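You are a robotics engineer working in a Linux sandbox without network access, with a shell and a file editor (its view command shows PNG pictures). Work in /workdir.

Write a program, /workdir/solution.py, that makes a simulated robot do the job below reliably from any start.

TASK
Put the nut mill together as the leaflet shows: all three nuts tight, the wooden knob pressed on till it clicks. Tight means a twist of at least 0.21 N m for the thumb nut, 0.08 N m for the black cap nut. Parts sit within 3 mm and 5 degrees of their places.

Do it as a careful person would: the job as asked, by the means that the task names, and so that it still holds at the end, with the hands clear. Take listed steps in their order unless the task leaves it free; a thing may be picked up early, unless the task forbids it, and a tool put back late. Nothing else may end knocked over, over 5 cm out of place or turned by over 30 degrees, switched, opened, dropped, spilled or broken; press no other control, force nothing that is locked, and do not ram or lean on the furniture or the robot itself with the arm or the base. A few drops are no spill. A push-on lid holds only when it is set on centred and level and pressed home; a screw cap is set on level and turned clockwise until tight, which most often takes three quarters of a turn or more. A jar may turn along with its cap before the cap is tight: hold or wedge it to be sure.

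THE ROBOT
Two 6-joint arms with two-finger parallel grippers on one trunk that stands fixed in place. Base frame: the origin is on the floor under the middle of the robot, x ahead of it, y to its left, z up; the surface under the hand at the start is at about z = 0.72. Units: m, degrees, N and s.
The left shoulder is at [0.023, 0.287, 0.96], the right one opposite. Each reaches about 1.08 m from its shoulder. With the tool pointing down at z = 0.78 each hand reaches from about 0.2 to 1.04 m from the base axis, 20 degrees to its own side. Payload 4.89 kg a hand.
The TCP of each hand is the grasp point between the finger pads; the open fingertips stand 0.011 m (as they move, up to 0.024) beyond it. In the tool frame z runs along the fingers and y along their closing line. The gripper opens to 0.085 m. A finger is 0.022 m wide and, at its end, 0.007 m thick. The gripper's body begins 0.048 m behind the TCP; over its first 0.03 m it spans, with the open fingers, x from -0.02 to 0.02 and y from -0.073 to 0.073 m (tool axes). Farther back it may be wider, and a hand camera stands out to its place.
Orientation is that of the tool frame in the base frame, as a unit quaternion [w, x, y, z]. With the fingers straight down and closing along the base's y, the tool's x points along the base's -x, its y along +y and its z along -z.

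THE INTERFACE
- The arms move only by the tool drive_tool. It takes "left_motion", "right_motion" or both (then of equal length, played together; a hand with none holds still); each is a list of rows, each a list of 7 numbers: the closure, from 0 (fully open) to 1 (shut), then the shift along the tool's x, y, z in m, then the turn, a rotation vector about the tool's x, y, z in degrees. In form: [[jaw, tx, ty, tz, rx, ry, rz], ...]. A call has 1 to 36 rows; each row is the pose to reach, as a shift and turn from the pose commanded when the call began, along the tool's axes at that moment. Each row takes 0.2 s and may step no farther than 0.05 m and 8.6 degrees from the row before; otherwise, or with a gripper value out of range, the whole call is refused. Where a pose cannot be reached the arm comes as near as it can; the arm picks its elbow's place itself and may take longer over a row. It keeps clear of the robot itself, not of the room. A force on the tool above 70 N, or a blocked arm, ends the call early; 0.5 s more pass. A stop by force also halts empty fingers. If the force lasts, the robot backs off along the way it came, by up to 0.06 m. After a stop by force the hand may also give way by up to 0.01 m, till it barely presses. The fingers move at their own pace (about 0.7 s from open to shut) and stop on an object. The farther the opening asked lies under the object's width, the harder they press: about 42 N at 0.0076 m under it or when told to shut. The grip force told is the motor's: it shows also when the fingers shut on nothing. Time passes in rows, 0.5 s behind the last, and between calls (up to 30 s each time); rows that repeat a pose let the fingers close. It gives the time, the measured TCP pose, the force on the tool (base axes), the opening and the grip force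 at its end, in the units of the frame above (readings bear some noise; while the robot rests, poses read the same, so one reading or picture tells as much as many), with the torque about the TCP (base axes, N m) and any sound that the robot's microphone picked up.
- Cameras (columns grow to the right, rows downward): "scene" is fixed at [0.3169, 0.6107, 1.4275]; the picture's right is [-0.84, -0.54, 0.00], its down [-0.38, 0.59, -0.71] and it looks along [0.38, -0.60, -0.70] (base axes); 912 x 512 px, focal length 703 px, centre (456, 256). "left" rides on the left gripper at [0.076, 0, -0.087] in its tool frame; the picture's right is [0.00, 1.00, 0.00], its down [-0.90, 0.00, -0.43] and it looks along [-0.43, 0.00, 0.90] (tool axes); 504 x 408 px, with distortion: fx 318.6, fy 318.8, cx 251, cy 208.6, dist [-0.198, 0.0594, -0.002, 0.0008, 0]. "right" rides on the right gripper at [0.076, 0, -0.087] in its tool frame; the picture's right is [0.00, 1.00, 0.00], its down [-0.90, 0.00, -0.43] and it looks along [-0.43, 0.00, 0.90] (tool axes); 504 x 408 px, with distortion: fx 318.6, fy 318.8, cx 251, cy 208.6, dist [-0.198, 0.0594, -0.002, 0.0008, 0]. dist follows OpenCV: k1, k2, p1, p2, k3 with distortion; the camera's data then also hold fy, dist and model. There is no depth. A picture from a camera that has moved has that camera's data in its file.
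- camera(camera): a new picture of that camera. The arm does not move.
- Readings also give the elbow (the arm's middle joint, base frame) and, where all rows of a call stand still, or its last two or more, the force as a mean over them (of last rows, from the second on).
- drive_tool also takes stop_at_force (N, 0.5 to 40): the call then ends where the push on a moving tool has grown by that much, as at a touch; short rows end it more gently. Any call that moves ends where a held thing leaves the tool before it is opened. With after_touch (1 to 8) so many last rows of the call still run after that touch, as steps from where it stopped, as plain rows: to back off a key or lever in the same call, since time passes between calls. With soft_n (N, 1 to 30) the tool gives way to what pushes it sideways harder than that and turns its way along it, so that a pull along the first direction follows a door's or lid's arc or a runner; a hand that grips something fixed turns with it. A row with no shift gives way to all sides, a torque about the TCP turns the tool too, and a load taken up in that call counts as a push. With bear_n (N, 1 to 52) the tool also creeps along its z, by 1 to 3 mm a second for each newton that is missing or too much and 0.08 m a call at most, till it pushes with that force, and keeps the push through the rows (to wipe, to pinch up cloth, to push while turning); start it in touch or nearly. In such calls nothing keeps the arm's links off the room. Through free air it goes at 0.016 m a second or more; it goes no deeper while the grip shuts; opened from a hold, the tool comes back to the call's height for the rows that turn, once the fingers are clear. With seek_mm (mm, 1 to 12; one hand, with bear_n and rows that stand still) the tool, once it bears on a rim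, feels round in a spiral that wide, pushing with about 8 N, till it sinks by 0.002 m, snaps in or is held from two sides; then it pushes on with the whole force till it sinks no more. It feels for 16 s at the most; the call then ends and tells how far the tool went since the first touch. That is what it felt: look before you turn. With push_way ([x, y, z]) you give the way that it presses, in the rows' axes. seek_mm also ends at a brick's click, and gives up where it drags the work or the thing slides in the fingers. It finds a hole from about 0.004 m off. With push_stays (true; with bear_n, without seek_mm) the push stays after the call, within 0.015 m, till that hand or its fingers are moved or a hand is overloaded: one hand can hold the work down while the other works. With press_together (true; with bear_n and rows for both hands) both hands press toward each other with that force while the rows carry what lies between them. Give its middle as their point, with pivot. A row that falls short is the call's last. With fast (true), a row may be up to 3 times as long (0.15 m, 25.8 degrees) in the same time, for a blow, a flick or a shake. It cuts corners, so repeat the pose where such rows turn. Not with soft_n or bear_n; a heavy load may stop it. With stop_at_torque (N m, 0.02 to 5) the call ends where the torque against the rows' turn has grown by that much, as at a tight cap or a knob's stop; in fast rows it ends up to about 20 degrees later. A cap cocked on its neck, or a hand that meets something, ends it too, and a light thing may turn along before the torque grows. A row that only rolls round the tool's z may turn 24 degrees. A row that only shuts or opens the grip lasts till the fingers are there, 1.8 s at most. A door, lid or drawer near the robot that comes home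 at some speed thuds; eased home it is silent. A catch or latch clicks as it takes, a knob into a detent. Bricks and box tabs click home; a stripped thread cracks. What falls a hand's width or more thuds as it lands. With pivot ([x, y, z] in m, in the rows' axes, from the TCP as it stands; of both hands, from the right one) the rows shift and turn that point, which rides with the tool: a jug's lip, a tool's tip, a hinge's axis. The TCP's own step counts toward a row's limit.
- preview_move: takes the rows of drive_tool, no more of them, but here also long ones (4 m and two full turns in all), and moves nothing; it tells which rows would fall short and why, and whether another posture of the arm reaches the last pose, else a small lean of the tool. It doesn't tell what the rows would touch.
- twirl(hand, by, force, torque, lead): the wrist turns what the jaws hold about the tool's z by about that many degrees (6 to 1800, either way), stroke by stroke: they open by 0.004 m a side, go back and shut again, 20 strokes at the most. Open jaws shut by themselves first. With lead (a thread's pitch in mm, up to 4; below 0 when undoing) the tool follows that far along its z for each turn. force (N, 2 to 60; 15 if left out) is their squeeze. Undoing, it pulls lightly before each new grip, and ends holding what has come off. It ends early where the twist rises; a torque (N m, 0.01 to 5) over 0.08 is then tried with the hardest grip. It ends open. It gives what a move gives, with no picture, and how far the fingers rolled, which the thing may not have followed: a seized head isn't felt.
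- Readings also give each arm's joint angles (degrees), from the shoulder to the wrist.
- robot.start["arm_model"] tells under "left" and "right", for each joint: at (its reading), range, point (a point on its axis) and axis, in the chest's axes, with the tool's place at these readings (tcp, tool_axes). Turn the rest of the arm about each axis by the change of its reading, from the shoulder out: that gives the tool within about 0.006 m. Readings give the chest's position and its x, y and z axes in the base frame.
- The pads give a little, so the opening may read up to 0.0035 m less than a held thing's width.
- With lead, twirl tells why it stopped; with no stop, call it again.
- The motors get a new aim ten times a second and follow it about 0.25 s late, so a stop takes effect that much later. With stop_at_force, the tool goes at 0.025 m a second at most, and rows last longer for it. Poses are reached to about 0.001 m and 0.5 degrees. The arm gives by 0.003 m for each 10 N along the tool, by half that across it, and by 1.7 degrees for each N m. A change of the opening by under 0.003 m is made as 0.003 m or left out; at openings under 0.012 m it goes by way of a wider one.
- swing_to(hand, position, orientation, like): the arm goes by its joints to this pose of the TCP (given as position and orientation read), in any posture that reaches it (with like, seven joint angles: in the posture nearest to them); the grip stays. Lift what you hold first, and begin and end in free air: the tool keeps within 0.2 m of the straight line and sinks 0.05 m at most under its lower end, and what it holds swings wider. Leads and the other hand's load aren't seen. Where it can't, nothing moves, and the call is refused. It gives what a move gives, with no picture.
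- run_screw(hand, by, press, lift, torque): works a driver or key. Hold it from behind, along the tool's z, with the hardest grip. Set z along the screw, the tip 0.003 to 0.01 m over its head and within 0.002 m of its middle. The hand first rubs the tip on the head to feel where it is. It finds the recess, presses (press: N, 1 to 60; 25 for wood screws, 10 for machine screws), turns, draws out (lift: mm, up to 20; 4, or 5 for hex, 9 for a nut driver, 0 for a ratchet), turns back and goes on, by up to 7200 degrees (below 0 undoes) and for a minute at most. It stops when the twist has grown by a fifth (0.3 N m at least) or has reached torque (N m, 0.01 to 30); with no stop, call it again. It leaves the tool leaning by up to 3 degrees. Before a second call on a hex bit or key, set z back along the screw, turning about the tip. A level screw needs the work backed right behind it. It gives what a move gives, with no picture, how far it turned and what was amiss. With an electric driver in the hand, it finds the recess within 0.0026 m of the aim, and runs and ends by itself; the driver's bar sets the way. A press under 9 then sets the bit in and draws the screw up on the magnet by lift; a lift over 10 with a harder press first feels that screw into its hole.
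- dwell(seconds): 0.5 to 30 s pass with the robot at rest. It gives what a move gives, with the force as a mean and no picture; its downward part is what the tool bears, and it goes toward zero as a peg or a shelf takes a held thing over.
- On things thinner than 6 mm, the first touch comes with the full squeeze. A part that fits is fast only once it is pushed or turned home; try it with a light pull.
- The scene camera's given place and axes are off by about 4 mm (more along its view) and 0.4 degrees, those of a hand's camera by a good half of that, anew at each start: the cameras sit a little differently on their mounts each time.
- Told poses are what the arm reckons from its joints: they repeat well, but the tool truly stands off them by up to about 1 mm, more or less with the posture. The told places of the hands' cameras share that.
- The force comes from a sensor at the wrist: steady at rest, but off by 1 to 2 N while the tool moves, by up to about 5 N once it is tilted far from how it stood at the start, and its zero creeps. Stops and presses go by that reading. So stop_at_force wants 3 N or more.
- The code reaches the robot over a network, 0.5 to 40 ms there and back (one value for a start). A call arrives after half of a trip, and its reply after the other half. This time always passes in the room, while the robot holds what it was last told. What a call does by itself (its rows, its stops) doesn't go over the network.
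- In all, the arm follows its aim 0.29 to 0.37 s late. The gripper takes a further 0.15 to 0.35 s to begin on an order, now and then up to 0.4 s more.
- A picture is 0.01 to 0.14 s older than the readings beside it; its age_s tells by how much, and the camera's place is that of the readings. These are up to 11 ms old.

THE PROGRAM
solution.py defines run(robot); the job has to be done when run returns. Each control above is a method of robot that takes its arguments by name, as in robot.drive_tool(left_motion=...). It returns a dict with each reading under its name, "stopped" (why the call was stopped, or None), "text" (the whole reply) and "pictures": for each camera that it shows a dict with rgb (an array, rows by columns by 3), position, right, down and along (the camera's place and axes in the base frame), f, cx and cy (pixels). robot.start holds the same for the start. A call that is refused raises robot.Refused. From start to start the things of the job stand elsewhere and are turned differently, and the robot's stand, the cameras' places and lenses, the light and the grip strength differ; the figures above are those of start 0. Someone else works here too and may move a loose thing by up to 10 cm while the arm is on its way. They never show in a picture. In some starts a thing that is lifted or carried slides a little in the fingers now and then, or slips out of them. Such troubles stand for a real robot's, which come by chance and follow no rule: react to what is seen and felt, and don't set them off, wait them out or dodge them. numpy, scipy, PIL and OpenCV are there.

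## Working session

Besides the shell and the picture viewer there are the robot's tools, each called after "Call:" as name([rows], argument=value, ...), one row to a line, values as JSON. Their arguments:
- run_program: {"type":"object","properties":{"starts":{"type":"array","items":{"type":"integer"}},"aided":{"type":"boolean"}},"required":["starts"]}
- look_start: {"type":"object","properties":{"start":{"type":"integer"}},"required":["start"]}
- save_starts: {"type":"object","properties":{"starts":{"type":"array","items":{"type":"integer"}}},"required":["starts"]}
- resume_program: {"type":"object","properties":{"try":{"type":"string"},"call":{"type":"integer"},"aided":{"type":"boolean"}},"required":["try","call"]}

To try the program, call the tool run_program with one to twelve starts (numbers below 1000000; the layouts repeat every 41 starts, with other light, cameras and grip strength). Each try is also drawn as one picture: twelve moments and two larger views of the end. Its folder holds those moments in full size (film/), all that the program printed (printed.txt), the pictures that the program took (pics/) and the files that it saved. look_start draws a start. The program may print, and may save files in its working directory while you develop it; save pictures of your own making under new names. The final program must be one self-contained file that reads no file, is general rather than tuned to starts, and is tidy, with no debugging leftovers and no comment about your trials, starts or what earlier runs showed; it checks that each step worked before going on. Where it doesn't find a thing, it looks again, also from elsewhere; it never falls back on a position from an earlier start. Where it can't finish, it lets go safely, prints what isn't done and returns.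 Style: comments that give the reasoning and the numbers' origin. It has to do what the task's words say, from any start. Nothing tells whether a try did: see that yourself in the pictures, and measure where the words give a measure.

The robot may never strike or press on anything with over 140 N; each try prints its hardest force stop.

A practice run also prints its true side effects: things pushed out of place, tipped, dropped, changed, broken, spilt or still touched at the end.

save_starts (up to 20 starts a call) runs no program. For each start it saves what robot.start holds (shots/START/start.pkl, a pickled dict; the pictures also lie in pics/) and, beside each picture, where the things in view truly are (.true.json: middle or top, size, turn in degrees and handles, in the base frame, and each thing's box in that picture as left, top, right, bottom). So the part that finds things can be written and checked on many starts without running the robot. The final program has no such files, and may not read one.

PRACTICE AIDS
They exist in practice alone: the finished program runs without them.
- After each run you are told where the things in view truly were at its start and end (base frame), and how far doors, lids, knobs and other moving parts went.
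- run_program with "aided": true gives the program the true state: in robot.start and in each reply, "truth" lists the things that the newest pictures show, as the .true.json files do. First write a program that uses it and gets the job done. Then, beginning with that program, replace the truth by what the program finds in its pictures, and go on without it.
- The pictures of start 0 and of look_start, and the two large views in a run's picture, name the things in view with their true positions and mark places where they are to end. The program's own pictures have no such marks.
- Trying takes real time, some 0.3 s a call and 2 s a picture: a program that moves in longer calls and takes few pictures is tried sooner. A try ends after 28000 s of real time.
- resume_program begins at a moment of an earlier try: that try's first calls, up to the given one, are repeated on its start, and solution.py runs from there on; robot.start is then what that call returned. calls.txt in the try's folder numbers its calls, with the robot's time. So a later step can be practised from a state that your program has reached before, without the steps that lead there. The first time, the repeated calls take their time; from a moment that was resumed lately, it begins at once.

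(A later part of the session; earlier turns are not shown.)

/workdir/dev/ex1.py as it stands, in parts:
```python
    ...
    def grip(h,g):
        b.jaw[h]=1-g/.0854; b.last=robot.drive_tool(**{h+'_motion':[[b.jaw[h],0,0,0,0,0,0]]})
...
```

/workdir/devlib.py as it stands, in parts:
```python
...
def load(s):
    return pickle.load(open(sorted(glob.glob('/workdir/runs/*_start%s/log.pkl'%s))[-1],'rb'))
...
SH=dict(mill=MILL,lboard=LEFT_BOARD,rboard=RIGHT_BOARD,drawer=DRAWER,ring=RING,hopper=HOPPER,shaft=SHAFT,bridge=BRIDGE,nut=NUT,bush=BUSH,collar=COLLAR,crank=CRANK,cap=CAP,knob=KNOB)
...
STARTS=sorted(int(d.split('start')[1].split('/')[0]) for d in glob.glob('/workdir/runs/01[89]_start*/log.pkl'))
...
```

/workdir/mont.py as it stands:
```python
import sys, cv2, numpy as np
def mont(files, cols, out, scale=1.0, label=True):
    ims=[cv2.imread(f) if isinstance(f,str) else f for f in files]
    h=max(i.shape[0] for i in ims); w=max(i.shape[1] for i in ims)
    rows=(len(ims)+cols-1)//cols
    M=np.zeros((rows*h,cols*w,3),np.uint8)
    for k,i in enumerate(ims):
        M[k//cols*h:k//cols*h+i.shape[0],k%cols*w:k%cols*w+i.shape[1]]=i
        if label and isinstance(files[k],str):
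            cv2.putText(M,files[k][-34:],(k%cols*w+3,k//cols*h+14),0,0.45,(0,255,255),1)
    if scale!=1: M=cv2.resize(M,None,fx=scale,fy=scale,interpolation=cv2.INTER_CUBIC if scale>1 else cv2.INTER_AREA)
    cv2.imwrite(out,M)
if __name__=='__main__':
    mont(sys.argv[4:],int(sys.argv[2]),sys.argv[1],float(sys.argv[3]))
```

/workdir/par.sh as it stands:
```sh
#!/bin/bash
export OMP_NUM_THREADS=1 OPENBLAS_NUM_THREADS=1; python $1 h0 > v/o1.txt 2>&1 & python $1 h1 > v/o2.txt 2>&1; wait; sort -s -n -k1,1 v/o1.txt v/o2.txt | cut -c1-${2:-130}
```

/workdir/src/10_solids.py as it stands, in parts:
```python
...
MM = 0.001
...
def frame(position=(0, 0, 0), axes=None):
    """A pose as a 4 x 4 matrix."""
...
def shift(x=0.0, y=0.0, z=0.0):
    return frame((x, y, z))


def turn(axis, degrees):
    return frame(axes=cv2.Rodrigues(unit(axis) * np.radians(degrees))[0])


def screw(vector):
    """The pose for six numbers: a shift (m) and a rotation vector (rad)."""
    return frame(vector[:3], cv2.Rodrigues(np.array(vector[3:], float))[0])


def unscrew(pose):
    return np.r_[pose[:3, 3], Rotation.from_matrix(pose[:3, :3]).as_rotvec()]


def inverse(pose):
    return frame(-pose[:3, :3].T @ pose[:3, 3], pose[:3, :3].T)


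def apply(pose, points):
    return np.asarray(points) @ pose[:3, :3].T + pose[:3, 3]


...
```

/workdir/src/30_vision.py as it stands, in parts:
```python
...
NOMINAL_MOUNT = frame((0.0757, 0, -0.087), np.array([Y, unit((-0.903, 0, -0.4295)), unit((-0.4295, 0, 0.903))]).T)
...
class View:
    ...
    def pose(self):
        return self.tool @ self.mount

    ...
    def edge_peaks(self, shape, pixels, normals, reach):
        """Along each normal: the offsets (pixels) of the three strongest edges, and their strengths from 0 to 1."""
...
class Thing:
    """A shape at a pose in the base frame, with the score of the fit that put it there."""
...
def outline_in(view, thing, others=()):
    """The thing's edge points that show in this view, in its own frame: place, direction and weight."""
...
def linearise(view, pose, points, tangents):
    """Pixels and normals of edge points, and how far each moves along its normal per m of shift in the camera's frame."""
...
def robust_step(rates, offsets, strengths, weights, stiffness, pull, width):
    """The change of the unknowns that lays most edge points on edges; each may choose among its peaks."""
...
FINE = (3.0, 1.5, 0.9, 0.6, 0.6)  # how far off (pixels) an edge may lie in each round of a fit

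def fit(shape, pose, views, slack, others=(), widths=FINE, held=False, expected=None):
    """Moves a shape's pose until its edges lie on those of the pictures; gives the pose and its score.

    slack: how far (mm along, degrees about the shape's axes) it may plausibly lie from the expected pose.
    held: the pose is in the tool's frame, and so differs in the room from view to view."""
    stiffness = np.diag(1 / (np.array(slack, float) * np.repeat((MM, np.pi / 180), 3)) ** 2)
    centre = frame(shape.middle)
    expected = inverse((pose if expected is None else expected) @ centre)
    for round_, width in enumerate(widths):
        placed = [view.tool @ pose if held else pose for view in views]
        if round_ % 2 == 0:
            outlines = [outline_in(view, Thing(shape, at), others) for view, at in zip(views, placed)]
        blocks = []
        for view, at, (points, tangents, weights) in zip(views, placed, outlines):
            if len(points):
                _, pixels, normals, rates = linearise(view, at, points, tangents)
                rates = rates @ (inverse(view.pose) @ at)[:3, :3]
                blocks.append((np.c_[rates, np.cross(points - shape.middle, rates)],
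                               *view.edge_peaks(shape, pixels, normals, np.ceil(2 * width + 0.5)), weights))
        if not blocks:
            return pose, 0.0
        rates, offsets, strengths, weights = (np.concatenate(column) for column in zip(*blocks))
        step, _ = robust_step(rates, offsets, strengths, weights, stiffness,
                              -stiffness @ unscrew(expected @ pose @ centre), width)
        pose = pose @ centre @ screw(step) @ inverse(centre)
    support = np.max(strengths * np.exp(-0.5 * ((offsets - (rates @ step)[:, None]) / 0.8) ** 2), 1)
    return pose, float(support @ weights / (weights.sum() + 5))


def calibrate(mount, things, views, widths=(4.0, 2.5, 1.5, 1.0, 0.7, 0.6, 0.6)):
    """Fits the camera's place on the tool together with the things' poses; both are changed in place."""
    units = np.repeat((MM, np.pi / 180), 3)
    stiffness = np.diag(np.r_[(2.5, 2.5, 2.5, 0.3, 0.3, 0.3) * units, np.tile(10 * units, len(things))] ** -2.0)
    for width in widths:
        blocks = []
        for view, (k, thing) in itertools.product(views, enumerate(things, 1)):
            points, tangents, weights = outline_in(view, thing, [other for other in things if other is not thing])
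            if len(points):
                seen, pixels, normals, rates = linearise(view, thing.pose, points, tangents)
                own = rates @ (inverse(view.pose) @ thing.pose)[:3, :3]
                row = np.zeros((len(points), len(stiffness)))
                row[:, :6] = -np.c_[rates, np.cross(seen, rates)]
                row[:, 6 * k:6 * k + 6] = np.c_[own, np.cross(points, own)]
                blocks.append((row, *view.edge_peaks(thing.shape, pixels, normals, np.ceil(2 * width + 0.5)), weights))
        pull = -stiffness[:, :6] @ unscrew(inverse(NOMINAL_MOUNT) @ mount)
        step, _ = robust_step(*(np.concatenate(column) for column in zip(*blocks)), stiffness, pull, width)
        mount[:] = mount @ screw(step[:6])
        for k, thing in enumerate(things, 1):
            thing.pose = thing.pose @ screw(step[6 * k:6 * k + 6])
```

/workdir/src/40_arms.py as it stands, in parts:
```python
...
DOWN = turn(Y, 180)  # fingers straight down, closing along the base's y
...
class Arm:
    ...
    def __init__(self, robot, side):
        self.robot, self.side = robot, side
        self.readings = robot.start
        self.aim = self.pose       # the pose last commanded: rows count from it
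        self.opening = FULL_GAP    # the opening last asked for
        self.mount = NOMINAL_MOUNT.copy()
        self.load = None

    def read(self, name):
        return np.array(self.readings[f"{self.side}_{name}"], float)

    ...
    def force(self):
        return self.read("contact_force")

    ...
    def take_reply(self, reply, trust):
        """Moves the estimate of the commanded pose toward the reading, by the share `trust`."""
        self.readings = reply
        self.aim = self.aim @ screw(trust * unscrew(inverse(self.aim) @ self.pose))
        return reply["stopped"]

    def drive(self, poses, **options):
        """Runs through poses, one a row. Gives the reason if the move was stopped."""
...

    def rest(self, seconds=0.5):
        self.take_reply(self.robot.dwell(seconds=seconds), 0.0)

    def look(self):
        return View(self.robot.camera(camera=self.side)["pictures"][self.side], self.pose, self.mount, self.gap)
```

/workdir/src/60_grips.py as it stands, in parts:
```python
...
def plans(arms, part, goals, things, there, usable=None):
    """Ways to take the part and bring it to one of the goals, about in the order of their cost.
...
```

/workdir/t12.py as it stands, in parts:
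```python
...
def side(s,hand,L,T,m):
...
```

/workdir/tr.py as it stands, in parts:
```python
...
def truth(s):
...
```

View /workdir/start0/pics/000_scene.png

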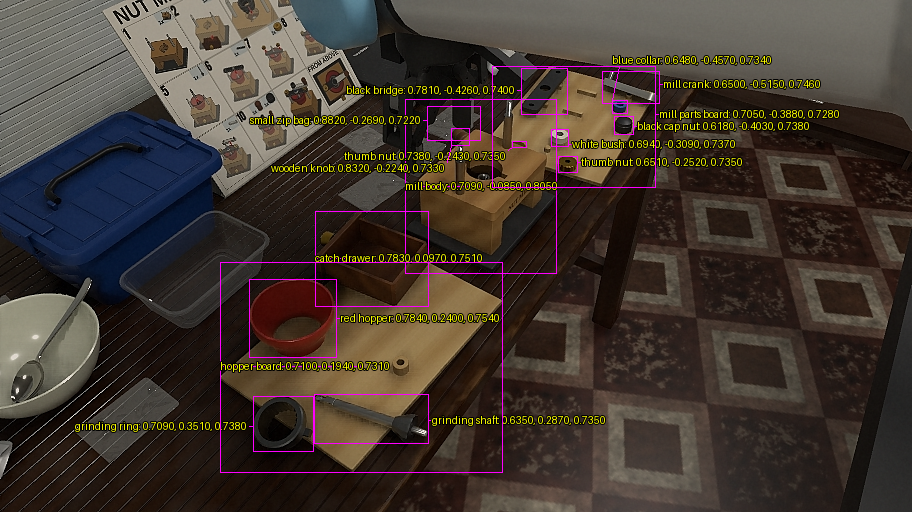

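```bash
cd /workdir && cat shots/5/pics/000_scene.true.json | python -c "
import json,sys
d=json.load(sys.stdin)
d=d if isinstance(d,list) else d.get('things',d)
for t in d: print(t)
" | cut -c1-330; ls runs/017_start5 runs/017_start5/film; cat t11.py
```

```text
{'name': 'mill body', 'centre': [0.698, -0.132, 0.805], 'size': [0.19, 0.15, 0.17], 'yaw': -91.0, 'tilt': 0, 'foot_top_z': [0.72, 0.89], 'box': [471, 159, 564, 279]}
{'name': 'catch drawer', 'centre': [0.763, 0.044, 0.751], 'size': [0.104, 0.14, 0.046], 'yaw': -86.0, 'tilt': 0, 'foot_top_z': [0.728, 0.774], 'box': [420, 250, 497, 314]}
{'name': 'grinding ring', 'centre': [0.602, 0.289, 0.737], 'size': [0.058, 0.07, 0.024], 'yaw': 172.0, 'tilt': 13, 'foot_top_z': [0.715, 0.759], 'box': [480, 411, 515, 452]}
{'name': 'red hopper', 'centre': [0.792, 0.219, 0.754], 'size': [0.102, 0.102, 0.052], 'yaw': 39.0, 'tilt': 0, 'foot_top_z': [0.728, 0.78], 'box': [380, 319, 438, 374]}
{'name': 'grinding shaft', 'centre': [0.641, 0.15, 0.798], 'size': [0.033, 0.032, 0.14], 'yaw': -87.0, 'tilt': 0, 'foot_top_z': [0.728, 0.868], 'box': [493, 314, 512, 357]}
{'name': 'black bridge', 'centre': [0.794, -0.462, 0.74], 'size': [0.154, 0.032, 0.008], 'yaw': -93.0, 'tilt': 0, 'foot_top_z': [0.736, 0.744], 'box': [508, 108, 539, 148]}
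{'name': 'white bush', 'centre': [0.705, -0.339, 0.737], 'size': [0.028, 0.027, 0.018], 'yaw': 105.0, 'tilt': 0, 'foot_top_z': [0.728, 0.745], 'box': [539, 162, 550, 174]}
{'name': 'blue collar', 'centre': [0.744, -0.555, 0.734], 'size': [0.024, 0.024, 0.012], 'yaw': 164.0, 'tilt': 0, 'foot_top_z': [0.728, 0.74], 'box': [547, 108, 557, 117]}
{'name': 'mill crank', 'centre': [0.663, -0.509, 0.748], 'size': [0.109, 0.028, 0.027], 'yaw': 179.0, 'tilt': 15, 'foot_top_z': [0.726, 0.77], 'box': [558, 117, 596, 138]}
{'name': 'thumb nut', 'centre': [0.811, -0.33, 0.735], 'size': [0.03, 0.029, 0.015], 'yaw': 63.0, 'tilt': 0, 'foot_top_z': [0.728, 0.743], 'box': [494, 153, 507, 165]}
{'name': 'thumb nut', 'centre': [0.656, -0.566, 0.733], 'size': [0.03, 0.029, 0.015], 'yaw': 75.0, 'tilt': 45, 'foot_top_z': [0.716, 0.75], 'box': [580, 114, 592, 122]}
{'name': 'black cap nut', 'centre': [0.733, -0.45, 0.738], 'size': [0.03, 0.029, 0.021], 'yaw': -125.0, 'tilt': 0, 'foot_top_z': [0.728, 0.749], 'box': [539, 130, 551, 143]}
{'name': 'wooden knob', 'centre': [0.725, -0.248, 0.733], 'size': [0.028, 0.028, 0.036], 'yaw': 80.0, 'tilt': 83, 'foot_top_z': [0.713, 0.754]}
{'name': 'hopper board', 'centre': [0.708, 0.138, 0.731], 'size': [0.3, 0.21, 0.023], 'yaw': -87.0, 'tilt': 0, 'foot_top_z': [0.72, 0.743], 'box': [387, 273, 543, 431]}
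{'name': 'mill parts board', 'centre': [0.724, -0.414, 0.728], 'size': [0.3, 0.21, 0.017], 'yaw': -93.0, 'tilt': 0, 'foot_top_z': [0.72, 0.737], 'box': [482, 105, 597, 203]}
runs/017_start5:
calls.txt
film
film.png
log.pkl
pics
printed.txt
solution.py
trace.txt

runs/017_start5/film:
00_548s.png
01_577s.png
02_608s.png
03_643s.png
04_693s.png
05_730s.png
06_730s.png
07_770s.png
08_811s.png
09_854s.png
10_900s.png
11_903s.png
from devlib import *
import time
def err(th,T,k):
    t=min((t for n,t in T if n==k),key=lambda t:np.linalg.norm(th.middle-t['centre']))
    tilt=angle_between(th.axis,Z)
    return '%-7s d=%s tilt %3.0f/%3.0f yaw %4.0f/%4.0f e%.2f h%.2f s%.2f'%(k,(th.middle-t['centre'])*1000,tilt,t['tilt'],heading(th.pose),t['yaw'],th.edges,th.hue,th.score)
if __name__=='__main__':
  for s in STARTS:
    L=load(s); T=alltruth(L); v=logview([e for e in L if e['name']=='wide'][0])
    t0=time.time(); S=Search([v],(.55,-.3),(1.0,.15),[]); m=S.find(MILL); print(s,err(m,T,'mill'),'%.1fs'%(time.time()-t0))
```

```bash
cd /workdir && cut -c1-200 runs/017_start5/printed.txt | head -90; cat dev/ex5.py | head -80
```

```text
gripped bush t 554.9 p [ 705.3 -339.1  760.2] F [-0.1 -0.3  0.6] M [ 0.02 -0.06  0.01] gap 26.9 grip 28.6  {}
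  in hand [ 0.44 -0.26  0.    0.   -0.   -0.  ] at [ 0.1  -0.05 31.95] score 0.54 free [ 0.07 -0.23  0.57  0.24  0.03 -0.  ] 0.56
lowered t 562.7 p [ 698.8 -131.9  898.6] F [-0.3 -0.3  2. ] M [ 0.02 -0.04  0.  ] gap 26.9 grip 28.9 stopped in row 2 (right hand): the force on the tool changed by as much as was asked; the  {}
  part vs target [-0.12 -0.08  0.04  0.01 -0.25  0.  ]
refind collar [ 745.86 -555.15  731.55] [-0.02  0.02  1.  ] 0.39873482990581194
gripped collar t 578.4 p [ 745.2 -554.6  751.8] F [ 0.  -0.1  1.9] M [ 0.   -0.05  0.  ] gap 0.0 grip 23.2  {}
  in hand [0. 0. 0. 0. 0. 0.] at [-0.15  0.33 26.27] score 0.00 free [ 0.  0.  0. -0. -0. -0.] 0.00
refind collar [ 762.55 -529.22  733.95] [-0.01  0.02  1.  ] 0.717602695945474
gripped collar t 594.1 p [ 762.  -528.8  754.2] F [ 0.2 -0.3  1.2] M [0.03 0.01 0.01] gap 23.0 grip 28.5  {}
  in hand [ 0.56 -0.28 -0.   -0.   -0.01  0.  ] at [-0.45 -0.02 26.26] score 0.62 free [ 1.26 -0.29 -1.03 -0.41 -0.5  -0.  ] 0.66
  in hand [-0.13  0.11 -0.   -0.   -0.01  0.  ] at [-0.33  0.09 26.26] score 0.63 free [ 0.72 -0.05 -1.23 -0.93 -0.44 -0.  ] 0.69
lowered t 602.6 p [ 699.2 -131.8  910.2] F [-0.9 -0.9  5.3] M [ 0.15 -0.1   0.  ] gap 22.2 grip 29.4  {}
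  part vs target [ 0.59  0.14 -0.17 -0.04 -0.12  0.01]
check collar [ -0.02   0.29 164.6    1.91  -1.85  91.34] 0.55
   truth collar [ -0.83  -0.06 169.89] -111.0 0
   truth shaft [  0.12  -0.99 130.89] -86.0 0
square t 615.9 p [ 698.7 -131.6  923. ] F [-0.4 -0.7  1.4] M [ 0.06 -0.09  0.01] gap 8.6 grip 29.1  {}
   truth shaft [  0.12  -0.99 130.89] -65.0 0
sq turned t 618.2 p [ 699.  -131.7  923. ] F [-0.9 -0.6  1.4] M [ 0.03  0.   -0.01] gap 8.6 grip 28.5  {}
   truth shaft [ -0.88  -1.01 130.89] -120.0 0
   truth shaft [  0.11   0.01 130.89] -90.0 0
refind crank [ 663.51 -508.46  748.08] [-0.08  0.22  0.97] 0.6980191562383656
gripped crank t 637.0 p [ 680.7 -506.   762.6] F [-0.1  0.1  0.6] M [-0.02 -0.03  0.03] gap 26.9 grip 28.6  {}
  in hand [-0.23 -0.3   0.   -0.01  0.    0.19] at [-22.5    0.07  26.71] score 0.74 free [-0.22 -0.34  0.06 -0.41  0.19  0.14] 0.74
  in hand [-0.12  0.02  0.   -0.    0.   -0.04] at [-22.62   0.05  26.7 ] score 0.76 free [-0.16 -0.03  0.04 -0.4   0.39 -0.07] 0.76
lowered t 645.4 p [ 699.  -154.9  923. ] F [ 0.9 -0.1  4.2] M [0.07 0.03 0.  ] gap 26.9 grip 29.0  {}
  part vs target [ 0.6   0.38  0.06  0.4  -0.04  0.18]
check crank [  1.02   0.5  176.75  -0.14   5.06   0.32] 0.63
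   truth crank [ 42.19   0.57 186.83] -90.0 5
   truth shaft [  0.11   0.01 130.89] -90.0 1
refind cap [ 735.19 -450.42  739.26] [-0.01  0.02  1.  ] 0.6235523474925889
gripped cap t 666.8 p [ 735.5 -450.   759.7] F [ 0.   2.1 10.5] M [ 0.21  0.09 -0.02] gap 30.0 grip 29.0  {}
  in hand [ 0.88  0.1  -0.    0.01 -0.01 -0.04] at [-0.33 -0.04 30.87] score 0.54 free [ 1.37  0.3  -0.46  0.87 -0.73  0.  ] 0.59
  in hand [-0.    0.02 -0.    0.   -0.   -0.03] at [-0.33 -0.03 30.87] score 0.41 free [ 0.55  0.12 -0.51  0.47 -0.74 -0.02] 0.43
lowered t 675.6 p [ 699.7 -131.7  948.1] F [ 0.1 -0.6  2.3] M [ 0.07 -0.02 -0.02] gap 30.0 grip 28.9 stopped in row 1 (right hand): the force on the tool changed by as much as was asked; the  {}
  part vs target [-0.26 -0.33  9.12 -0.04  0.11 -0.22]
seek t 692.9 p [ 700.1 -132.2  946.1] F [-0.2  1.1  8.5] M [ 0.27 -0.14 -0.02] gap 30.0 grip 28.8  {'the right tool went since the first touch': [0.0003, -0.0006, -0.0017]}
  part vs target [-0.82 -0.22  7.12 -0.26  0.05 -0.56]
stroke t 698.4 p [ 699.4 -132.6  944.9] F [-1.9 -0.1  8.5] M [0.3  0.05 0.01] gap 30.0 grip 28.6  {}
   yaw -152.2320168086012
   truth cap [  1.22  -0.07 205.89] 84.0 0
   truth crank [ 42.16   2.57 186.83] -88.0 5
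stroke t 709.8 p [ 699.8 -132.3  942.9] F [-0.7 -1.2  0.9] M [ 0.09 -0.08  0.03] gap 28.9 grip 29.0  {}
   yaw -153.17772940616703
   truth cap [  1.21   0.93 205.89] 136.0 1
   truth crank [ 23.66  35.29 185.9 ] -35.0 6
stroke t 720.9 p [ 700.3 -131.5  943.4] F [-0.3 -0.6  0.6] M [ 0.08 -0.01 -0.01] gap 30.0 grip 29.7  {}
   yaw -153.0398498081907
   truth cap [ -0.81   1.9  204.89] -172.0 1
   truth crank [-36.52 -19.62 186.92] 119.0 5
stroke t 732.3 p [ 699.7 -132.2  942.3] F [-0.6  0.1  1.8] M [-0.07 -0.12  0.  ] gap 28.9 grip 29.2  {}
   yaw -153.03900417809453
   truth cap [ -0.8    0.9  203.89] -120.0 0
   truth crank [-40.92   7.32 186.96] 80.0 5
stroke t 744.0 p [ 699.9 -132.2  941. ] F [-0.8  0.1  1. ] M [ 0.13 -0.07  0.  ] gap 30.0 grip 29.2  {}
   yaw -153.06616431175914
   truth cap [  0.19   1.92 202.89] -68.0 1
   truth crank [  3.56  41.99 185.94] -6.0 6
stroke t 755.0 p [ 700.3 -132.5  940.2] F [-1.1  0.2  1.1] M [ 0.08 -0.04 -0.01] gap 29.3 grip 29.1  {}
   yaw -153.0388274889939
   truth cap [ -0.75  -2.1  202.89] -16.0 1
   truth crank [ -6.16 -43.16 185.84] 171.0 6
stroke t 766.2 p [ 699.8 -132.   938.9] F [-1.2  0.6  1.1] M [0.09 0.   0.02] gap 29.6 grip 28.8  {}
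   yaw -152.7052409814799
   truth cap [ -1.8    0.89 201.89] 37.0 1
   truth crank [-36.15  22.4  185.97] 58.0 6
stroke t 777.2 p [ 699.5 -132.   937.7] F [-0.6  0.7  1.4] M [0.27 0.12 0.01] gap 29.6 grip 28.4  {}
   yaw -152.92818291089583
   truth cap [  1.2    0.93 201.89] 89.0 1
   truth crank [ 22.66  35.28 185.9 ] -35.0 6
stroke t 789.0 p [ 699.9 -132.   937. ] F [-0.5  0.1  1.3] M [-0.02 -0.06  0.01] gap 29.3 grip 28.4  {}
   yaw -153.0663441486651
   truth cap [ -0.79  -0.1  200.89] 140.0 0
   truth crank [-23.29 -34.42 186.88] 146.0 5
twirl t 804.9 p [ 698.8 -131.6  936.4] F [-0.4 -0.5  0.9] M [ 0.04 -0.08 -0.02] gap 44.9 grip 0.0  {'fingers rolled': 200.0, 'strokes': 2}
   truth cap [  0.2    0.92 200.89] -60.0 1
   truth crank [  1.56  41.96 185.94] -3.0 6
check crank [ -0.26   1.38 177.44  -1.32   3.91  -0.56] 0.12
   truth crank [  1.56  41.96 185.94] -3.0 6
STOPPED t 811.1 p [ 702.1 -242.1  895.8] F [-1.6 -2.   3.4] M [ 0.09 -0.11  0.05] gap 86.2 grip 0.0 stopped in row 7 (right hand): the force on the tool passed its limit at 86 N (the reading {'stops s
STOPPED t 814.3 p [ 721.9 -244.   804.6] F [-1.8 -2.8  5.3] M [0.59 0.06 0.28] gap 85.0 grip 0.2 stopped in row 11 (right hand): the force on the tool passed its limit at 70 N (the readin {'stops so f
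refind knob [ 725.21 -248.69  733.97] [ 0.96 -0.23  0.17] 0.32452201268284253
gripped knob t 823.4 p [ 713.2 -245.2  810.8] F [ 1.8 -1.1  5. ] M [ 0.24  0.19 -0.06] gap 0.0 grip 23.4  {'stops so far': '2, the hardest at 86 N'}
  in hand [-0.45 -0.8   0.    0.    0.   -0.04] at [ 0.61 19.27 78.61] score 0.30 free [-0.44  0.41 -0.09  1.45 -0.9  -0.04] 0.30
lowered t 832.3 p [ 689.2 -345.5  817.6] F [-0.4 -0.1  1.4] M [ 0.   -0.15  0.  ] gap 0.0 grip 23.0  {'stops so far': '2, the hardest at 86 N'}
  part vs target [ 0.24 -2.09  0.37 -0.03  0.07 -0.07]
refind knob [ 724.08 -249.66  733.56] [-0.93  0.05  0.36] 0.22821517620969098
STOPPED t 848.0 p [ 692.  -245.8  846. ] F [-6.5 -0.5 -6.3] M [-0.23 -0.17  0.27] gap 48.4 grip 0.0  {'right hand out of reach, approached as far as the arm can': 'row 21 (row 21: joint 6 at its end (
gripped knob t 850.7 p [ 696.4 -248.1  842.5] F [ 0.2  0.2 -0.1] M [-0.04  0.01  0.01] gap 0.0 grip 23.5  {'stops so far': '2, the hardest at 86 N'}
  in hand [ 0.85 -1.76  0.    0.   -0.    0.05] at [ -2.34  -1.57 124.96] score 0.29 free [ 0.86 -0.46  0.8  -0.28 -0.34  0.06] 0.30

def main(robot):
    L,R,T=restore(robot,'/workdir/runs/013_start5/state.pkl'); M=R.mill.pose
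    b=T['bridge']
    for k in range(2):
        pick(R,b,topgrasp(-.002,.032,180),.032,high=.9,lift=.9)
        if R.gap>.02: break
    else: return
    tgt=M@shift(z=.146); hover(R,tgt,.065); inhand(R); lower(R,tgt)
    if err(R,tgt)[2]>2: seek(R,tgt)
    if err(R,tgt)[2]>2: lower(R,tgt)
    if err(R,tgt)[2]>2: return
    release(R,.032,up=.07); b.pose=tgt; check(R,b,[R.mill],(0,)); store(L,R,T)
    n=yawed(T['nut'],0); pick(R,n,topgrasp(.005,.03,0),.03,high=.9,lift=.9)
    tgt=frame((M@shift(.063,0,.154))[:3,3]); hover(R,tgt,.025); inhand(R); lower(R,tgt,0,6); seek(R,tgt)
    for k in range(2):
        r=robot.twirl(hand='right',by=1800,force=15,torque=.3,lead=1.25); R.take_reply(r); st(R,'twirl'); print('  part vs target',err(R,tgt))
        if r['stopped']: break
    R.opening=R.gap
    release(R,.03); n.pose=tgt; check(R,n,[],(0,))
```

```bash
cd /workdir && cut -c1-190 runs/015_start5/printed.txt | head -80; cut -c1-190 runs/014_start5/printed.txt | head -30
```

```text
gripped bridge t 370.2 p [ 793.2 -462.8  757.5] F [-0.8 -0.6  1. ] M [ 0.11 -0.07  0.02] gap 32.0 grip 28.6  {}
  in hand [-0.46 -0.37  0.   -0.    0.05 -0.05] at [-0.93  0.06 21.3 ] score 0.71 free [-0.43 -0.35  0.4   0.    0.17 -0.06] 0.77
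  in hand [-0.35  0.02  0.    0.    0.04 -0.03] at [-1.28  0.04 21.3 ] score 0.71 free [ 0.04  0.05  0.48  0.31 -0.03 -0.04] 0.76
lowered t 378.8 p [ 699.1 -133.4  887.4] F [-1.2 -0.8  2.9] M [ 0.27 -0.07  0.04] gap 32.0 grip 29.0  {}
  part vs target [ 0.1   0.94 -0.01 -0.02  0.21 -0.18]
check bridge [  0.89   0.99 146.06   0.33   0.05  -0.13] 0.68
   truth bridge [  0.14   0.88 149.89] -91.0 0
gripped nut t 394.5 p [ 810.8 -329.5  757.7] F [ 0.  -0.2  0.9] M [ 0.   -0.03  0.02] gap 29.6 grip 28.4  {}
  in hand [ 0.32  0.35 -0.    0.    0.    0.  ] at [-0.2  -0.06 29.92] score 0.42 free [ 0.91  0.5  -0.71 -0.87  3.03 -0.  ] 0.60
  in hand [-0.18  0.18 -0.    0.    0.01  0.  ] at [-0.03  0.12 29.92] score 0.42 free [ 0.59  0.16 -0.96  0.1   0.01  0.  ] 0.48
lowered t 400.6 p [ 697.2 -195.   911.1] F [-0.8 -0.7  1.7] M [ 0.08 -0.13 -0.01] gap 29.6 grip 29.0 stopped in row 1 (right hand): the force on the tool changed by as much as was asked; the
  part vs target [ 0.05 -0.1   6.97 -0.07  0.22 -0.11]
seek t 407.6 p [ 697.  -195.1  910.7] F [0.4 0.  2. ] M [ 0.01 -0.04 -0.01] gap 29.3 grip 28.6 stopped in row 3 (right hand): it sank and bears again, or is held from two sides; the com {'th
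  part vs target [ 0.09  0.1   6.57  0.5  -0.23 -0.23]
twirl t 474.6 p [ 697.3 -195.2  908.3] F [-0.1 -0.3  0.5] M [ 0.03 -0.03  0.01] gap 44.1 grip 0.0  {'fingers rolled': 1040.0, 'strokes': 7}
  part vs target [   0.69   -0.28    4.18    1.63    0.05 -138.85]
twirl t 539.5 p [ 696.7 -195.1  907. ] F [ 0.4 -0.2  0.5] M [0.01 0.02 0.02] gap 44.1 grip 0.1  {'fingers rolled': 900.0, 'strokes': 6}
  part vs target [   0.28   -0.69    2.88    1.63   -1.28 -138.89]
check nut [ 63.36   1.13 152.98   0.23  -0.44  90.69] 0.62
   truth nut [ 63.16   0.81 161.79] -66.0 0
   truth nut [434.53 -35.42  12.19] 75.0 45
gripped bridge t 370.9 p [ 793.  -462.8  760.4] F [-0.2 -0.4  1.2] M [ 0.04 -0.04  0.02] gap 32.0 grip 28.7  {}
  in hand [-0.72  0.24 -0.03 -0.03  0.24  0.04] at [-1.2  -0.77 24.24] score 0.21
  in hand [-0.21 -0.21  0.11 -0.08  0.21  0.01] at [-1.41 -0.56 24.13] score 0.19
lowered t 377.4 p [ 698.2 -132.3  944.6] F [-0.1 -0.8  1.8] M [ 0.1  -0.03  0.  ] gap 0.0 grip 23.5 stopped in row 1 (right hand): the force on the tool changed by as much as was asked; the 
  part vs target [-0.88  0.65 54.36  0.11  0.16  0.04]
check bridge [ -0.78   0.53 146.71   0.64   1.1   -0.9 ] 0.11
   truth bridge [328.48 100.99  19.53] -93.0 0
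gripped nut t 393.4 p [ 810.  -329.8  756.3] F [-0.5 -1.   1.2] M [ 0.1  -0.11  0.02] gap 29.6 grip 29.3  {}
  in hand [ 1.15  0.36 -0.97 -0.14  3.    0.  ] at [-2.01  0.24 29.49] score 0.64
  in hand [ 0.47  0.02 -0.69 -0.16 -0.06 -0.  ] at [-2.45  0.26 30.21] score 0.61
lowered t 399.2 p [ 692.7 -196.   918.1] F [ 0.1 -0.6  1.1] M [ 0.07 -0.01  0.02] gap 29.6 grip 29.0 stopped in row 1 (right hand): the force on the tool changed by as much as was asked; the
  part vs target [-0.64 -0.76 13.83 -0.03  0.18  0.35]
twirl t 421.1 p [ 692.4 -195.8  915.8] F [-0.4 -0.5  0.8] M [ 0.09 -0.05  0.01] gap 0.0 grip 21.3 the grip shut on nothing {'heard': 'thud', 'fingers rolled': 140.0, 'strokes': 2}

  part vs target [-1.62  0.88 11.51 -2.04 -0.08 39.83]
check nut [ 64.33  -0.74 155.47  -0.53  -1.74  90.85] 0.16
   truth nut [119.09 -75.16  10.61] -55.0 34
   truth nut [434.53 -35.42  12.19] 75.0 45
gripped bush t 438.4 p [ 705.1 -338.4  761.2] F [-0.7 -0.8  1. ] M [ 0.12 -0.11  0.01] gap 26.9 grip 28.9  {}
  in hand [ 0.16  0.31  0.37 -0.49  0.03  0.  ] at [ 0.07 -0.11 32.58] score 0.56
  in hand [-0.88 -0.1   0.78 -0.89  2.03  0.01] at [ 0.95 -0.2  31.8 ] score 0.62
lowered t 445.5 p [ 698.8 -131.6  954. ] F [-0.2 -0.6  1.7] M [ 0.08 -0.07  0.  ] gap 26.9 grip 29.8 stopped in row 1 (right hand): the force on the tool changed by as much as was asked; the
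  part vs target [-0.61 -0.8  55.58 -1.09  1.77 -0.22]
check bush [   1.23   -0.4   147.48   -0.2     0.29 -179.17] 0.08
   truth bush [ -3.66 -16.13 112.87] 78.0 167
gripped collar t 462.0 p [ 743.8 -554.8  763.5] F [-1.1 -0.5  8.2] M [0.11 0.03 0.  ] gap 0.0 grip 19.1  {}
  in hand [-0.27 -0.45 -0.11 -0.12  0.06 -0.  ] at [ 0.2  -0.67 35.39] score 0.04
  in hand [ 0.68  0.46  0.33  0.05 -0.06  0.  ] at [-0.48 -0.22 35.06] score 0.10
lowered t 469.7 p [ 698.2 -131.4  938.5] F [-0.3 -0.7  1.5] M [ 0.07 -0.03  0.  ] gap 0.0 grip 22.5 stopped in row 2 (right hand): the force on the tool changed by as much as was asked; the 
  part vs target [ 0.91 -0.28 19.33 -0.05 -0.14 -0.11]
```

```bash
cd /workdir && cut -c1-150 runs/016_start5/printed.txt | head -40; cat tr.py; python - <<'E'
from tr import *
import collections
D=collections.defaultdict(list)
for s in range(41):
    T=truth(s)
    for t in (T.values() if isinstance(T,dict) else T):
        if t['tilt']>3: D[t['name']].append((t['tilt'],s))
for k,v in D.items(): print(k,sorted(v))
E
```

```text
grip t 555.7 p [ 697.8 -195.1  903. ] F [-0.9 -1.   0.3] M [-0.02  0.    0.02] gap 29.3 grip 29.3  {}
0 yaw 112.2 [ 0.14 -0.07  0.02] [-0.6 -0.8  1. ] 29.3 
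1 yaw 104.1 [0.09 0.02 0.02] [ 0.2 -0.4  1. ] 29.3 
2 yaw 96.2 [ 0.05  0.   -0.01] [ 0.  -0.2  1.5] 29.3 
3 yaw 88.3 [ 0.    0.15 -0.01] [0.2 0.1 1.2] 29.3 
4 yaw 80.2 [ 0.07 -0.01  0.  ] [ 0.  -0.3  1.1] 29.3 
5 yaw 72.0 [ 0.03 -0.04 -0.02] [-0.1  0.   1.1] 29.3 
6 yaw 64.1 [ 0.05  0.01 -0.02] [ 0.1 -0.2  1.3] 29.3 
7 yaw 56.1 [ 0.02 -0.04  0.02] [-3.5 -1.4  1.7] 29.3 
8 yaw 48.1 [-0.09 -0.09  0.01] [-3.9 -0.8  1.2] 29.3 
9 yaw 40.0 [ 0.01 -0.11  0.01] [-4.  -1.2  1.6] 29.3 
10 yaw 32.2 [-0.03 -0.01 -0.02] [-3.5 -0.9  0.8] 29.3 
11 yaw 24.1 [ 0.01 -0.06  0.  ] [-4.1 -1.4  1.6] 29.3 
12 yaw 16.1 [-0.07 -0.04 -0.01] [-0.2  0.4  1. ] 29.3 
13 yaw 8.0 [0.07 0.06 0.  ] [-2.8 -1.7  0.7] 29.3 
14 yaw 0.2 [ 0.04 -0.09 -0.01] [-3.8 -1.7  1.6] 29.3 
15 yaw -8.1 [ 0.08 -0.01 -0.02] [-3.3 -1.5  1.2] 29.3 
16 yaw -15.7 [ 0.18 -0.07 -0.01] [-0.5 -1.1  1.3] 28.9 
17 yaw -23.9 [ 0.1  -0.16 -0.01] [-0.9 -0.4  1.3] 28.9 
18 yaw -31.8 [-0.03 -0.03  0.01] [0.  0.2 1.3] 28.9 
19 yaw -39.9 [ 0.1  -0.06 -0.02] [-0.4 -0.4  1.1] 28.9 
20 yaw -47.9 [ 0.11 -0.05 -0.02] [-0.3 -0.7  0.9] 28.9 
21 yaw -55.8 [ 0.14 -0.08 -0.01] [-0.9 -0.5  0.7] 28.9 
22 yaw -64.0 [ 0.07 -0.08  0.  ] [-0.7 -0.3  0.7] 28.9 
23 yaw -71.9 [ 0.05 -0.13  0.02] [-1.1 -0.1  0.8] 28.9 
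24 yaw -79.9 [ 0.05  0.09 -0.04] [-0.1 -0.1  1.6] 28.9 
25 yaw -87.7 [ 0.06  0.03 -0.02] [ 0.2 -0.4  1.5] 28.9 
26 yaw -95.8 [ 0.    0.03 -0.01] [0.2 0.2 1.5] 28.9 
27 yaw -103.8 [ 0.12 -0.06 -0.05] [-0.4 -0.6  0.7] 28.9 
28 yaw -111.8 [-0.01 -0.01  0.04] [-0.7  0.1  1.2] 28.9 
29 yaw -119.3 [0.13 0.01 0.1 ] [ 0.2 -0.9  0.9] 28.9 
   truth nut [ 63.16  -0.08 160.79] 60.0 0
   truth nut [434.53 -36.32  12.19] 75.0 45
   truth mill [ 0.04  0.07 84.89] -91.0 0
gripped bush t 633.6 p [ 704.6 -338.6  760.2] F [-0.3 -0.5  1.1] M [ 0.06 -0.06  0.  ] gap 26.9 grip 28.7  {}
  in hand [ 0.36  0.23  0.   -0.   -0.    0.  ] at [-0.58 -0.05 31.96] score 0.58 free [-0.    0.16  0.53 -0.25  0.14  0.  ] 0.61
  in hand [-0.04  0.05  0.   -0.   -0.    0.  ] at [-0.54 -0.01 31.96] score 0.58 free [-0.66  0.04  1.03 -0.06  0.2   0.  ] 0.65
lowered t 641.5 p [ 698.4 -132.   898.5] F [-0.4 -0.5  2.1] M [ 0.04 -0.11  0.  ] gap 26.9 grip 29.2 stopped in row 2 (right hand): the force on the t
  part vs target [ 0.05 -0.14 -0.07  0.01 -0.25 -0.11]
check bush [  0.22  -1.52 148.49   1.11  -1.18  90.82] 0.73
import json,glob,pickle
def truth(s):
    out={}
    for c in ['scene','left','right']:
        d=json.load(open(f'shots/{s}/pics/000_{c}.true.json'))
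        k=0
        for t in d['things']:
            n=t['name']
            key=(n,tuple(t['centre']))
            out[key]=t
    return list(out.values())Traceback (most recent call last):
  File "<stdin>", line 7, in <module>
KeyError: 'tilt'
```

```bash
cd /workdir && python - <<'E'
from tr import *
import collections
D=collections.defaultdict(list)
for s in range(41):
    T=truth(s)
    for t in T:
        if t.get('tilt',0)>3: D[t['name']].append((t['tilt'],s))
for k,v in D.items(): print(k,' '.join('%d:%d'%x for x in sorted(v)))
# clutter relative to mill / boards
import numpy as np
JOB={'white bush','blue collar','thumb nut','black cap nut','mill crank','grinding ring','red hopper','catch drawer','mill body','grinding shaft','black bridge','wooden knob','hopper board','mill parts board'}
rows=[]
for s in range(41):
    T=truth(s); m=[t for t in T if t['name']=='mill body'][0]
    for t in T:
        if t['name'] not in JOB and 'centre' in t:
            c=np.array(t['centre'])-m['centre']; r=max(t['size'][:2])/2
            if c[0]-r<.3 and abs(c[1])-r<.6: rows.append((round(c[0]-r,2),round(c[1],2),round(r,2),round(t['foot_top_z'][1]-.72,2),t['name'],s))
import collections
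by=collections.defaultdict(list)
for r in rows: by[r[4]].append(r)
for k,v in by.items():
    v=sorted(v); print(k,len(v),[x[:4] for x in v[:3]])
E
```

```text
grinding ring 12:24 12:37 13:2 13:5 13:39 14:17 14:25 14:34 15:7 15:38 16:15 16:16 16:23 17:0 17:10 18:14 18:31 20:28
grinding shaft 89:16 90:32 90:34 91:0 91:1 91:3 91:4 91:6 91:14 91:18 91:27 91:37 96:7 96:8 96:10 96:12 96:13 96:20 96:21 96:22 96:23 96:25 96:26 96:28 96:29 96:31 96:35 96:36 96:38 96:40 97:19 97:30 98:2 98:11 98:24 98:39 100:33 101:9 101:17
mill crank 7:17 7:18 7:27 7:34 8:7 8:13 10:39 11:15 12:24 13:11 15:5 17:9 17:20 22:30 23:3 24:28 34:0 34:19
wooden knob 59:3 60:28 78:8 80:24 82:0 82:18 82:25 82:31 82:39 83:5 84:11 84:19 84:32 85:1 85:2 85:4 85:6 85:7 85:9 85:10 85:12 85:13 85:14 85:15 85:17 85:20 85:21 85:22 85:23 85:27 85:29 85:30 85:33 85:34 85:36 85:37 85:38 85:40 86:35 108:16 111:26
blue collar 26:12 29:24 30:27 32:13 33:1 33:18 35:7 35:9 37:31 90:15 90:29
red hopper 9:7 9:26 9:37 10:9 10:21 11:19 12:2 12:30 13:10 13:22 13:36 13:38 14:23
thumb nut 13:11 13:23 13:25 30:23 31:24 32:25 36:15 38:4 38:29 39:13 40:21 42:2 43:9 45:5 46:14
white bush 4:16 57:14 57:23 90:3 90:7 90:10 90:17 180:22 180:24
black cap nut 20:8 21:14 22:31 23:13 23:21 23:35 25:25 25:37 26:27 26:40Traceback (most recent call last):
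  File "<stdin>", line 17, in <module>
KeyError: 'size'
```

```bash
cd /workdir && python - <<'E'
from tr import *
import collections
import numpy as np
JOB={'white bush','blue collar','thumb nut','black cap nut','mill crank','grinding ring','red hopper','catch drawer','mill body','grinding shaft','black bridge','wooden knob','hopper board','mill parts board'}
rows=[];odd=set()
for s in range(41):
    T=truth(s); m=[t for t in T if t['name']=='mill body'][0]
    for t in T:
        if t['name'] not in JOB and 'centre' in t:
            if 'size' not in t: odd.add(t['name']); continue
            c=np.array(t['centre'])-m['centre']; a=np.radians(t['yaw']); rx=(abs(np.cos(a))*t['size'][0]+abs(np.sin(a))*t['size'][1])/2; ry=(abs(np.sin(a))*t['size'][0]+abs(np.cos(a))*t['size'][1])/2
            if c[0]-rx<.33 and abs(c[1])-ry<.65: rows.append((round(float(c[0]-rx),2),round(float(c[1]),2),round(float(ry),2),round(t['foot_top_z'][1]-.72,2),t['name'],s))
by=collections.defaultdict(list)
for r in rows: by[r[4]].append(r)
print(odd)
for k,v in by.items():
    v=sorted(v); print(k,len(v),[x[:4] for x in v[:4]])
# extents of job parts relative to mill
P=np.array([np.array(t['centre'])-[t for t in truth(s) if t['name']=='mill body'][0]['centre'] for s in range(41) for t in truth(s) if t['name'] in JOB])
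print(P.min(0),P.max(0))
E
```

```text
{'small zip bag'}
flour scoop 4 [(0.12, -0.44, 0.09, 0.03), (0.16, -0.43, 0.09, 0.03), (0.18, -0.44, 0.09, 0.03), (0.19, -0.44, 0.09, 0.03)]
clear tub 1 [(0.18, 0.29, 0.09, 0.06)]
[-0.2   -0.458 -0.079] [0.172 0.445 0.   ]
```

```bash
cd /workdir && python - <<'E'
import re
p='src/30_vision.py'; s=open(p).read()
a=s.index('def fit(shape'); b=s.index('def calibrate')
s=s[:a]+'''def fit(shape, pose, views, slack, others=(), widths=FINE, at=None):
    """Moves a shape's pose until its edges lie on those of the pictures; gives the pose and its score.

    slack: how far it may plausibly be off, in mm along and degrees about the axes of the frame `at`
    (if none is given: the base's axes, at the shape's middle)."""
    stiffness = np.diag(1 / (np.array(slack, float) * np.repeat((MM, np.pi / 180), 3)) ** 2)
    at = frame(apply(pose, shape.middle)) if at is None else at
    start = own = inverse(at) @ pose
    for round_, width in enumerate(widths):
        if round_ % 2 == 0:
            outlines = [outline_in(view, Thing(shape, at @ own), others) for view in views]
        blocks = []
        for view, (points, tangents, weights) in zip(views, outlines):
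            if len(points):
                _, pixels, normals, rates = linearise(view, at @ own, points, tangents)
                rates = rates @ (inverse(view.pose) @ at)[:3, :3]
                blocks.append((np.c_[rates, np.cross(apply(own, points), rates)],
                               *view.edge_peaks(shape, pixels, normals, np.ceil(2 * width + 0.5)), weights))
        if not blocks:
            return pose, 0.0
        rates, offsets, strengths, weights = (np.concatenate(column) for column in zip(*blocks))
        step, _ = robust_step(rates, offsets, strengths, weights, stiffness, -stiffness @ unscrew(own @ inverse(start)), width)
        own = screw(step) @ own
    support = np.max(strengths * np.exp(-0.5 * ((offsets - (rates @ step)[:, None]) / 0.8) ** 2), 1)
    return at @ own, float(support @ weights / (weights.sum() + 5))


'''+s[b:]
open(p,'w').write(s)

p='src/40_arms.py'; s=open(p).read()
s=s.replace('''        self.mount = NOMINAL_MOUNT.copy()
        self.load = None
''','''        self.mount, self.gain = NOMINAL_MOUNT.copy(), np.ones(3)  # the camera's place and colour balance
        self.load = None
        self.sounds = ""
''')
s=s.replace('''        self.readings = reply
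''','''        self.readings = reply
        self.sounds += str(reply.get("heard", ""))
''')
s=s.replace("self.pose, self.mount, self.gap)","self.pose, self.mount, self.gain, self.gap)")
s=s.replace('''    def rest(self, seconds=0.5):
        self.take_reply(self.robot.dwell(seconds=seconds), 0.0)
''','''    def press(self, way, force, rows, **options):
        """Pushes along a direction of the base frame with this force."""
        self.drive([self.aim] * rows, bear_n=force, push_way=(way @ self.aim[:3, :3]).round(4).tolist(), **options)

    def twist(self, point):
        """The torque on the tool about the vertical through a point."""
        return (self.read("moment") + np.cross(self.pose[:3, 3] - point, self.force))[2]
''')
open(p,'w').write(s)
E
cat > t20.py <<'E'
from devlib import *
import time
def fromabove(x,seat,top): return np.array([shift(x*MM,0,z*MM) for z in (top+24,seat)])
WAYS=dict(ring=fromabove(0,80,92),hopper=fromabove(0,91.5,104),shaft=fromabove(0,61,126),bridge=fromabove(0,146,201),nut=fromabove(63,161,169),nut2=fromabove(-63,161,169),bush=fromabove(0,146.5,201),collar=fromabove(0,164,201),crank=fromabove(0,176,201),cap=fromabove(0,196.5,201),knob=fromabove(85,188,203))
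WAYS={'drawer':np.array([shift(0,-.122,.045),shift(0,-.051,.012)]),**WAYS}
class A:
    def __init__(s,side): s.side=side; s.aim=frame((.42,.45 if side=='left' else -.45,1))@DOWN
arms=[A('right'),A('left')]
for s in STARTS[int(sys.argv[1][1])::2]:
    F=pickle.load(open('v/found%d.pkl'%s,'rb')); T={k:Thing(SH[k.rstrip('2')],p) for h in F for k,p in F[h].items() if k not in('mount','gain')}
    M=T['mill'].pose; out=[]
    for k,w in WAYS.items():
        t0=time.time(); part=T[k]; things=[t for t in T.values() if t is not part]
        n=4 if k=='crank' else part.shape.folds or 24
        goals=np.array([M@w@turn(Z,360*i/n) for i in range(n)])
        p=next(plans(arms,part,goals,things,things),None)
        out.append('%s:%s/%.0fs'%(k,'%s%d,%.1f'%(p.arm.side[0],p.grip.lean,p.cost) if p else 'NONE',time.time()-t0))
        part.pose=M@w[-1]
    print(s,' '.join(out),flush=True)
E
time ./par.sh t20.py 260
```

```text
41 drawer:l0,1.5/3s ring:l0,2.1/5s hopper:l0,0.9/1s shaft:l30,3.2/7s bridge:r0,0.1/1s nut:r0,0.6/1s nut2:r0,0.6/1s bush:r0,2.0/3s collar:r0,1.5/1s crank:NONE/2s cap:r0,0.7/1s knob:NONE/4s
42 drawer:r0,1.3/3s ring:l0,2.0/6s hopper:l0,0.9/1s shaft:l45,3.4/9s bridge:r0,0.1/1s nut:r0,0.6/1s nut2:r0,0.8/1s bush:r0,2.0/4s collar:r0,1.9/2s crank:r0,0.3/1s cap:r0,0.6/1s knob:r60,3.0/3s
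43 drawer:r0,1.3/0s ring:l0,2.1/4s hopper:l0,1.0/0s shaft:NONE/3s bridge:r0,0.1/0s nut:r15,1.6/0s nut2:l0,0.8/1s bush:r0,2.0/2s collar:r0,1.4/0s crank:r0,0.5/0s cap:r0,0.5/0s knob:r60,2.4/0s
44 drawer:NONE/1s ring:NONE/9s hopper:l15,1.8/0s shaft:l45,4.3/7s bridge:r0,0.1/0s nut:r0,0.5/0s nut2:r0,0.9/0s bush:NONE/5s collar:r0,1.5/0s crank:r0,1.3/0s cap:r0,0.6/0s knob:r30,1.2/0s
45 drawer:r0,1.3/0s ring:r0,2.0/7s hopper:l0,0.9/1s shaft:r45,3.4/8s bridge:r0,0.1/0s nut:r0,0.6/0s nut2:r15,1.0/0s bush:r0,2.0/2s collar:r0,1.4/0s crank:r0,0.2/0s cap:r0,0.8/0s knob:r45,2.2/0s
46 drawer:r0,1.3/0s ring:l0,2.1/6s hopper:l0,1.0/1s shaft:l45,2.4/3s bridge:r0,0.1/0s nut:r0,0.7/0s nut2:r30,1.6/0s bush:r0,1.9/3s collar:r0,1.5/0s crank:r0,0.5/0s cap:r0,0.7/0s knob:NONE/15s
47 drawer:NONE/2s ring:NONE/11s hopper:l0,1.0/1s shaft:l60,4.7/8s bridge:r0,0.4/0s nut:r0,0.8/0s nut2:r0,0.6/0s bush:r0,1.9/2s collar:r0,1.5/1s crank:r0,0.6/0s cap:r0,0.8/0s knob:r45,1.9/0s
48 drawer:r0,1.4/0s ring:r0,2.1/9s hopper:l0,1.0/1s shaft:l60,3.6/5s bridge:r0,0.2/0s nut:r0,0.6/1s nut2:r0,0.7/0s bush:NONE/4s collar:r0,1.9/1s crank:r0,0.8/0s cap:r0,0.7/0s knob:r45,2.2/1s
49 drawer:r0,1.3/0s ring:l0,2.0/5s hopper:l0,0.9/1s shaft:l60,3.6/5s bridge:r0,0.1/0s nut:r0,0.6/1s nut2:r0,0.6/1s bush:r0,1.9/2s collar:r0,1.5/0s crank:r0,0.6/0s cap:NONE/3s knob:r45,1.7/0s
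50 drawer:r0,1.3/0s ring:r0,2.0/11s hopper:l0,1.0/1s shaft:r45,3.5/10s bridge:r0,0.1/0s nut:r0,0.9/0s nut2:r45,2.1/2s bush:r0,1.9/2s collar:r0,2.1/2s crank:r0,1.2/0s cap:NONE/4s knob:r45,1.9/0s
51 drawer:r0,1.5/0s ring:r0,2.1/9s hopper:l0,1.0/1s shaft:l45,2.9/5s bridge:r0,0.1/0s nut:r0,0.6/1s nut2:r0,0.4/1s bush:NONE/6s collar:r0,1.4/1s crank:r0,0.5/0s cap:r0,0.6/1s knob:r45,2.7/1s
52 drawer:l0,1.3/0s ring:l0,2.0/5s hopper:l0,1.0/1s shaft:NONE/12s bridge:r0,0.2/0s nut:r0,0.6/1s nut2:NONE/7s bush:r0,1.9/4s collar:r0,1.5/0s crank:r0,0.7/0s cap:r0,0.7/0s knob:r60,3.7/4s
53 drawer:l0,1.3/0s ring:NONE/8s hopper:l0,0.9/0s shaft:NONE/9s bridge:r0,0.7/0s nut:r0,0.5/1s nut2:r15,1.0/0s bush:r0,2.3/3s collar:r0,2.1/1s crank:r0,1.0/0s cap:r15,0.9/0s knob:r45,3.4/1s
54 drawer:r0,1.3/0s ring:l0,2.6/4s hopper:l0,1.1/1s shaft:NONE/6s bridge:r0,0.1/0s nut:r0,0.7/0s nut2:r15,1.1/0s bush:r0,1.9/2s collar:r0,1.8/1s crank:r0,0.9/0s cap:r0,0.7/0s knob:r45,2.0/0s
55 drawer:r0,1.3/0s ring:l0,2.1/7s hopper:l0,0.9/2s shaft:l45,3.8/8s bridge:r0,0.1/0s nut:r0,0.7/1s nut2:r15,1.6/0s bush:r0,2.8/3s collar:r0,1.5/0s crank:r0,0.7/0s cap:r15,0.7/1s knob:r60,2.1/0s
63 drawer:r0,1.4/0s ring:NONE/8s hopper:l15,1.2/0s shaft:NONE/4s bridge:r15,0.6/0s nut:r15,2.0/1s nut2:r0,0.5/0s bush:NONE/2s collar:r15,2.6/3s crank:r0,0.2/0s cap:r15,1.4/1s knob:r60,2.9/1s
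real	3m32.308s
user	6m22.019s
sys	0m3.914s
```

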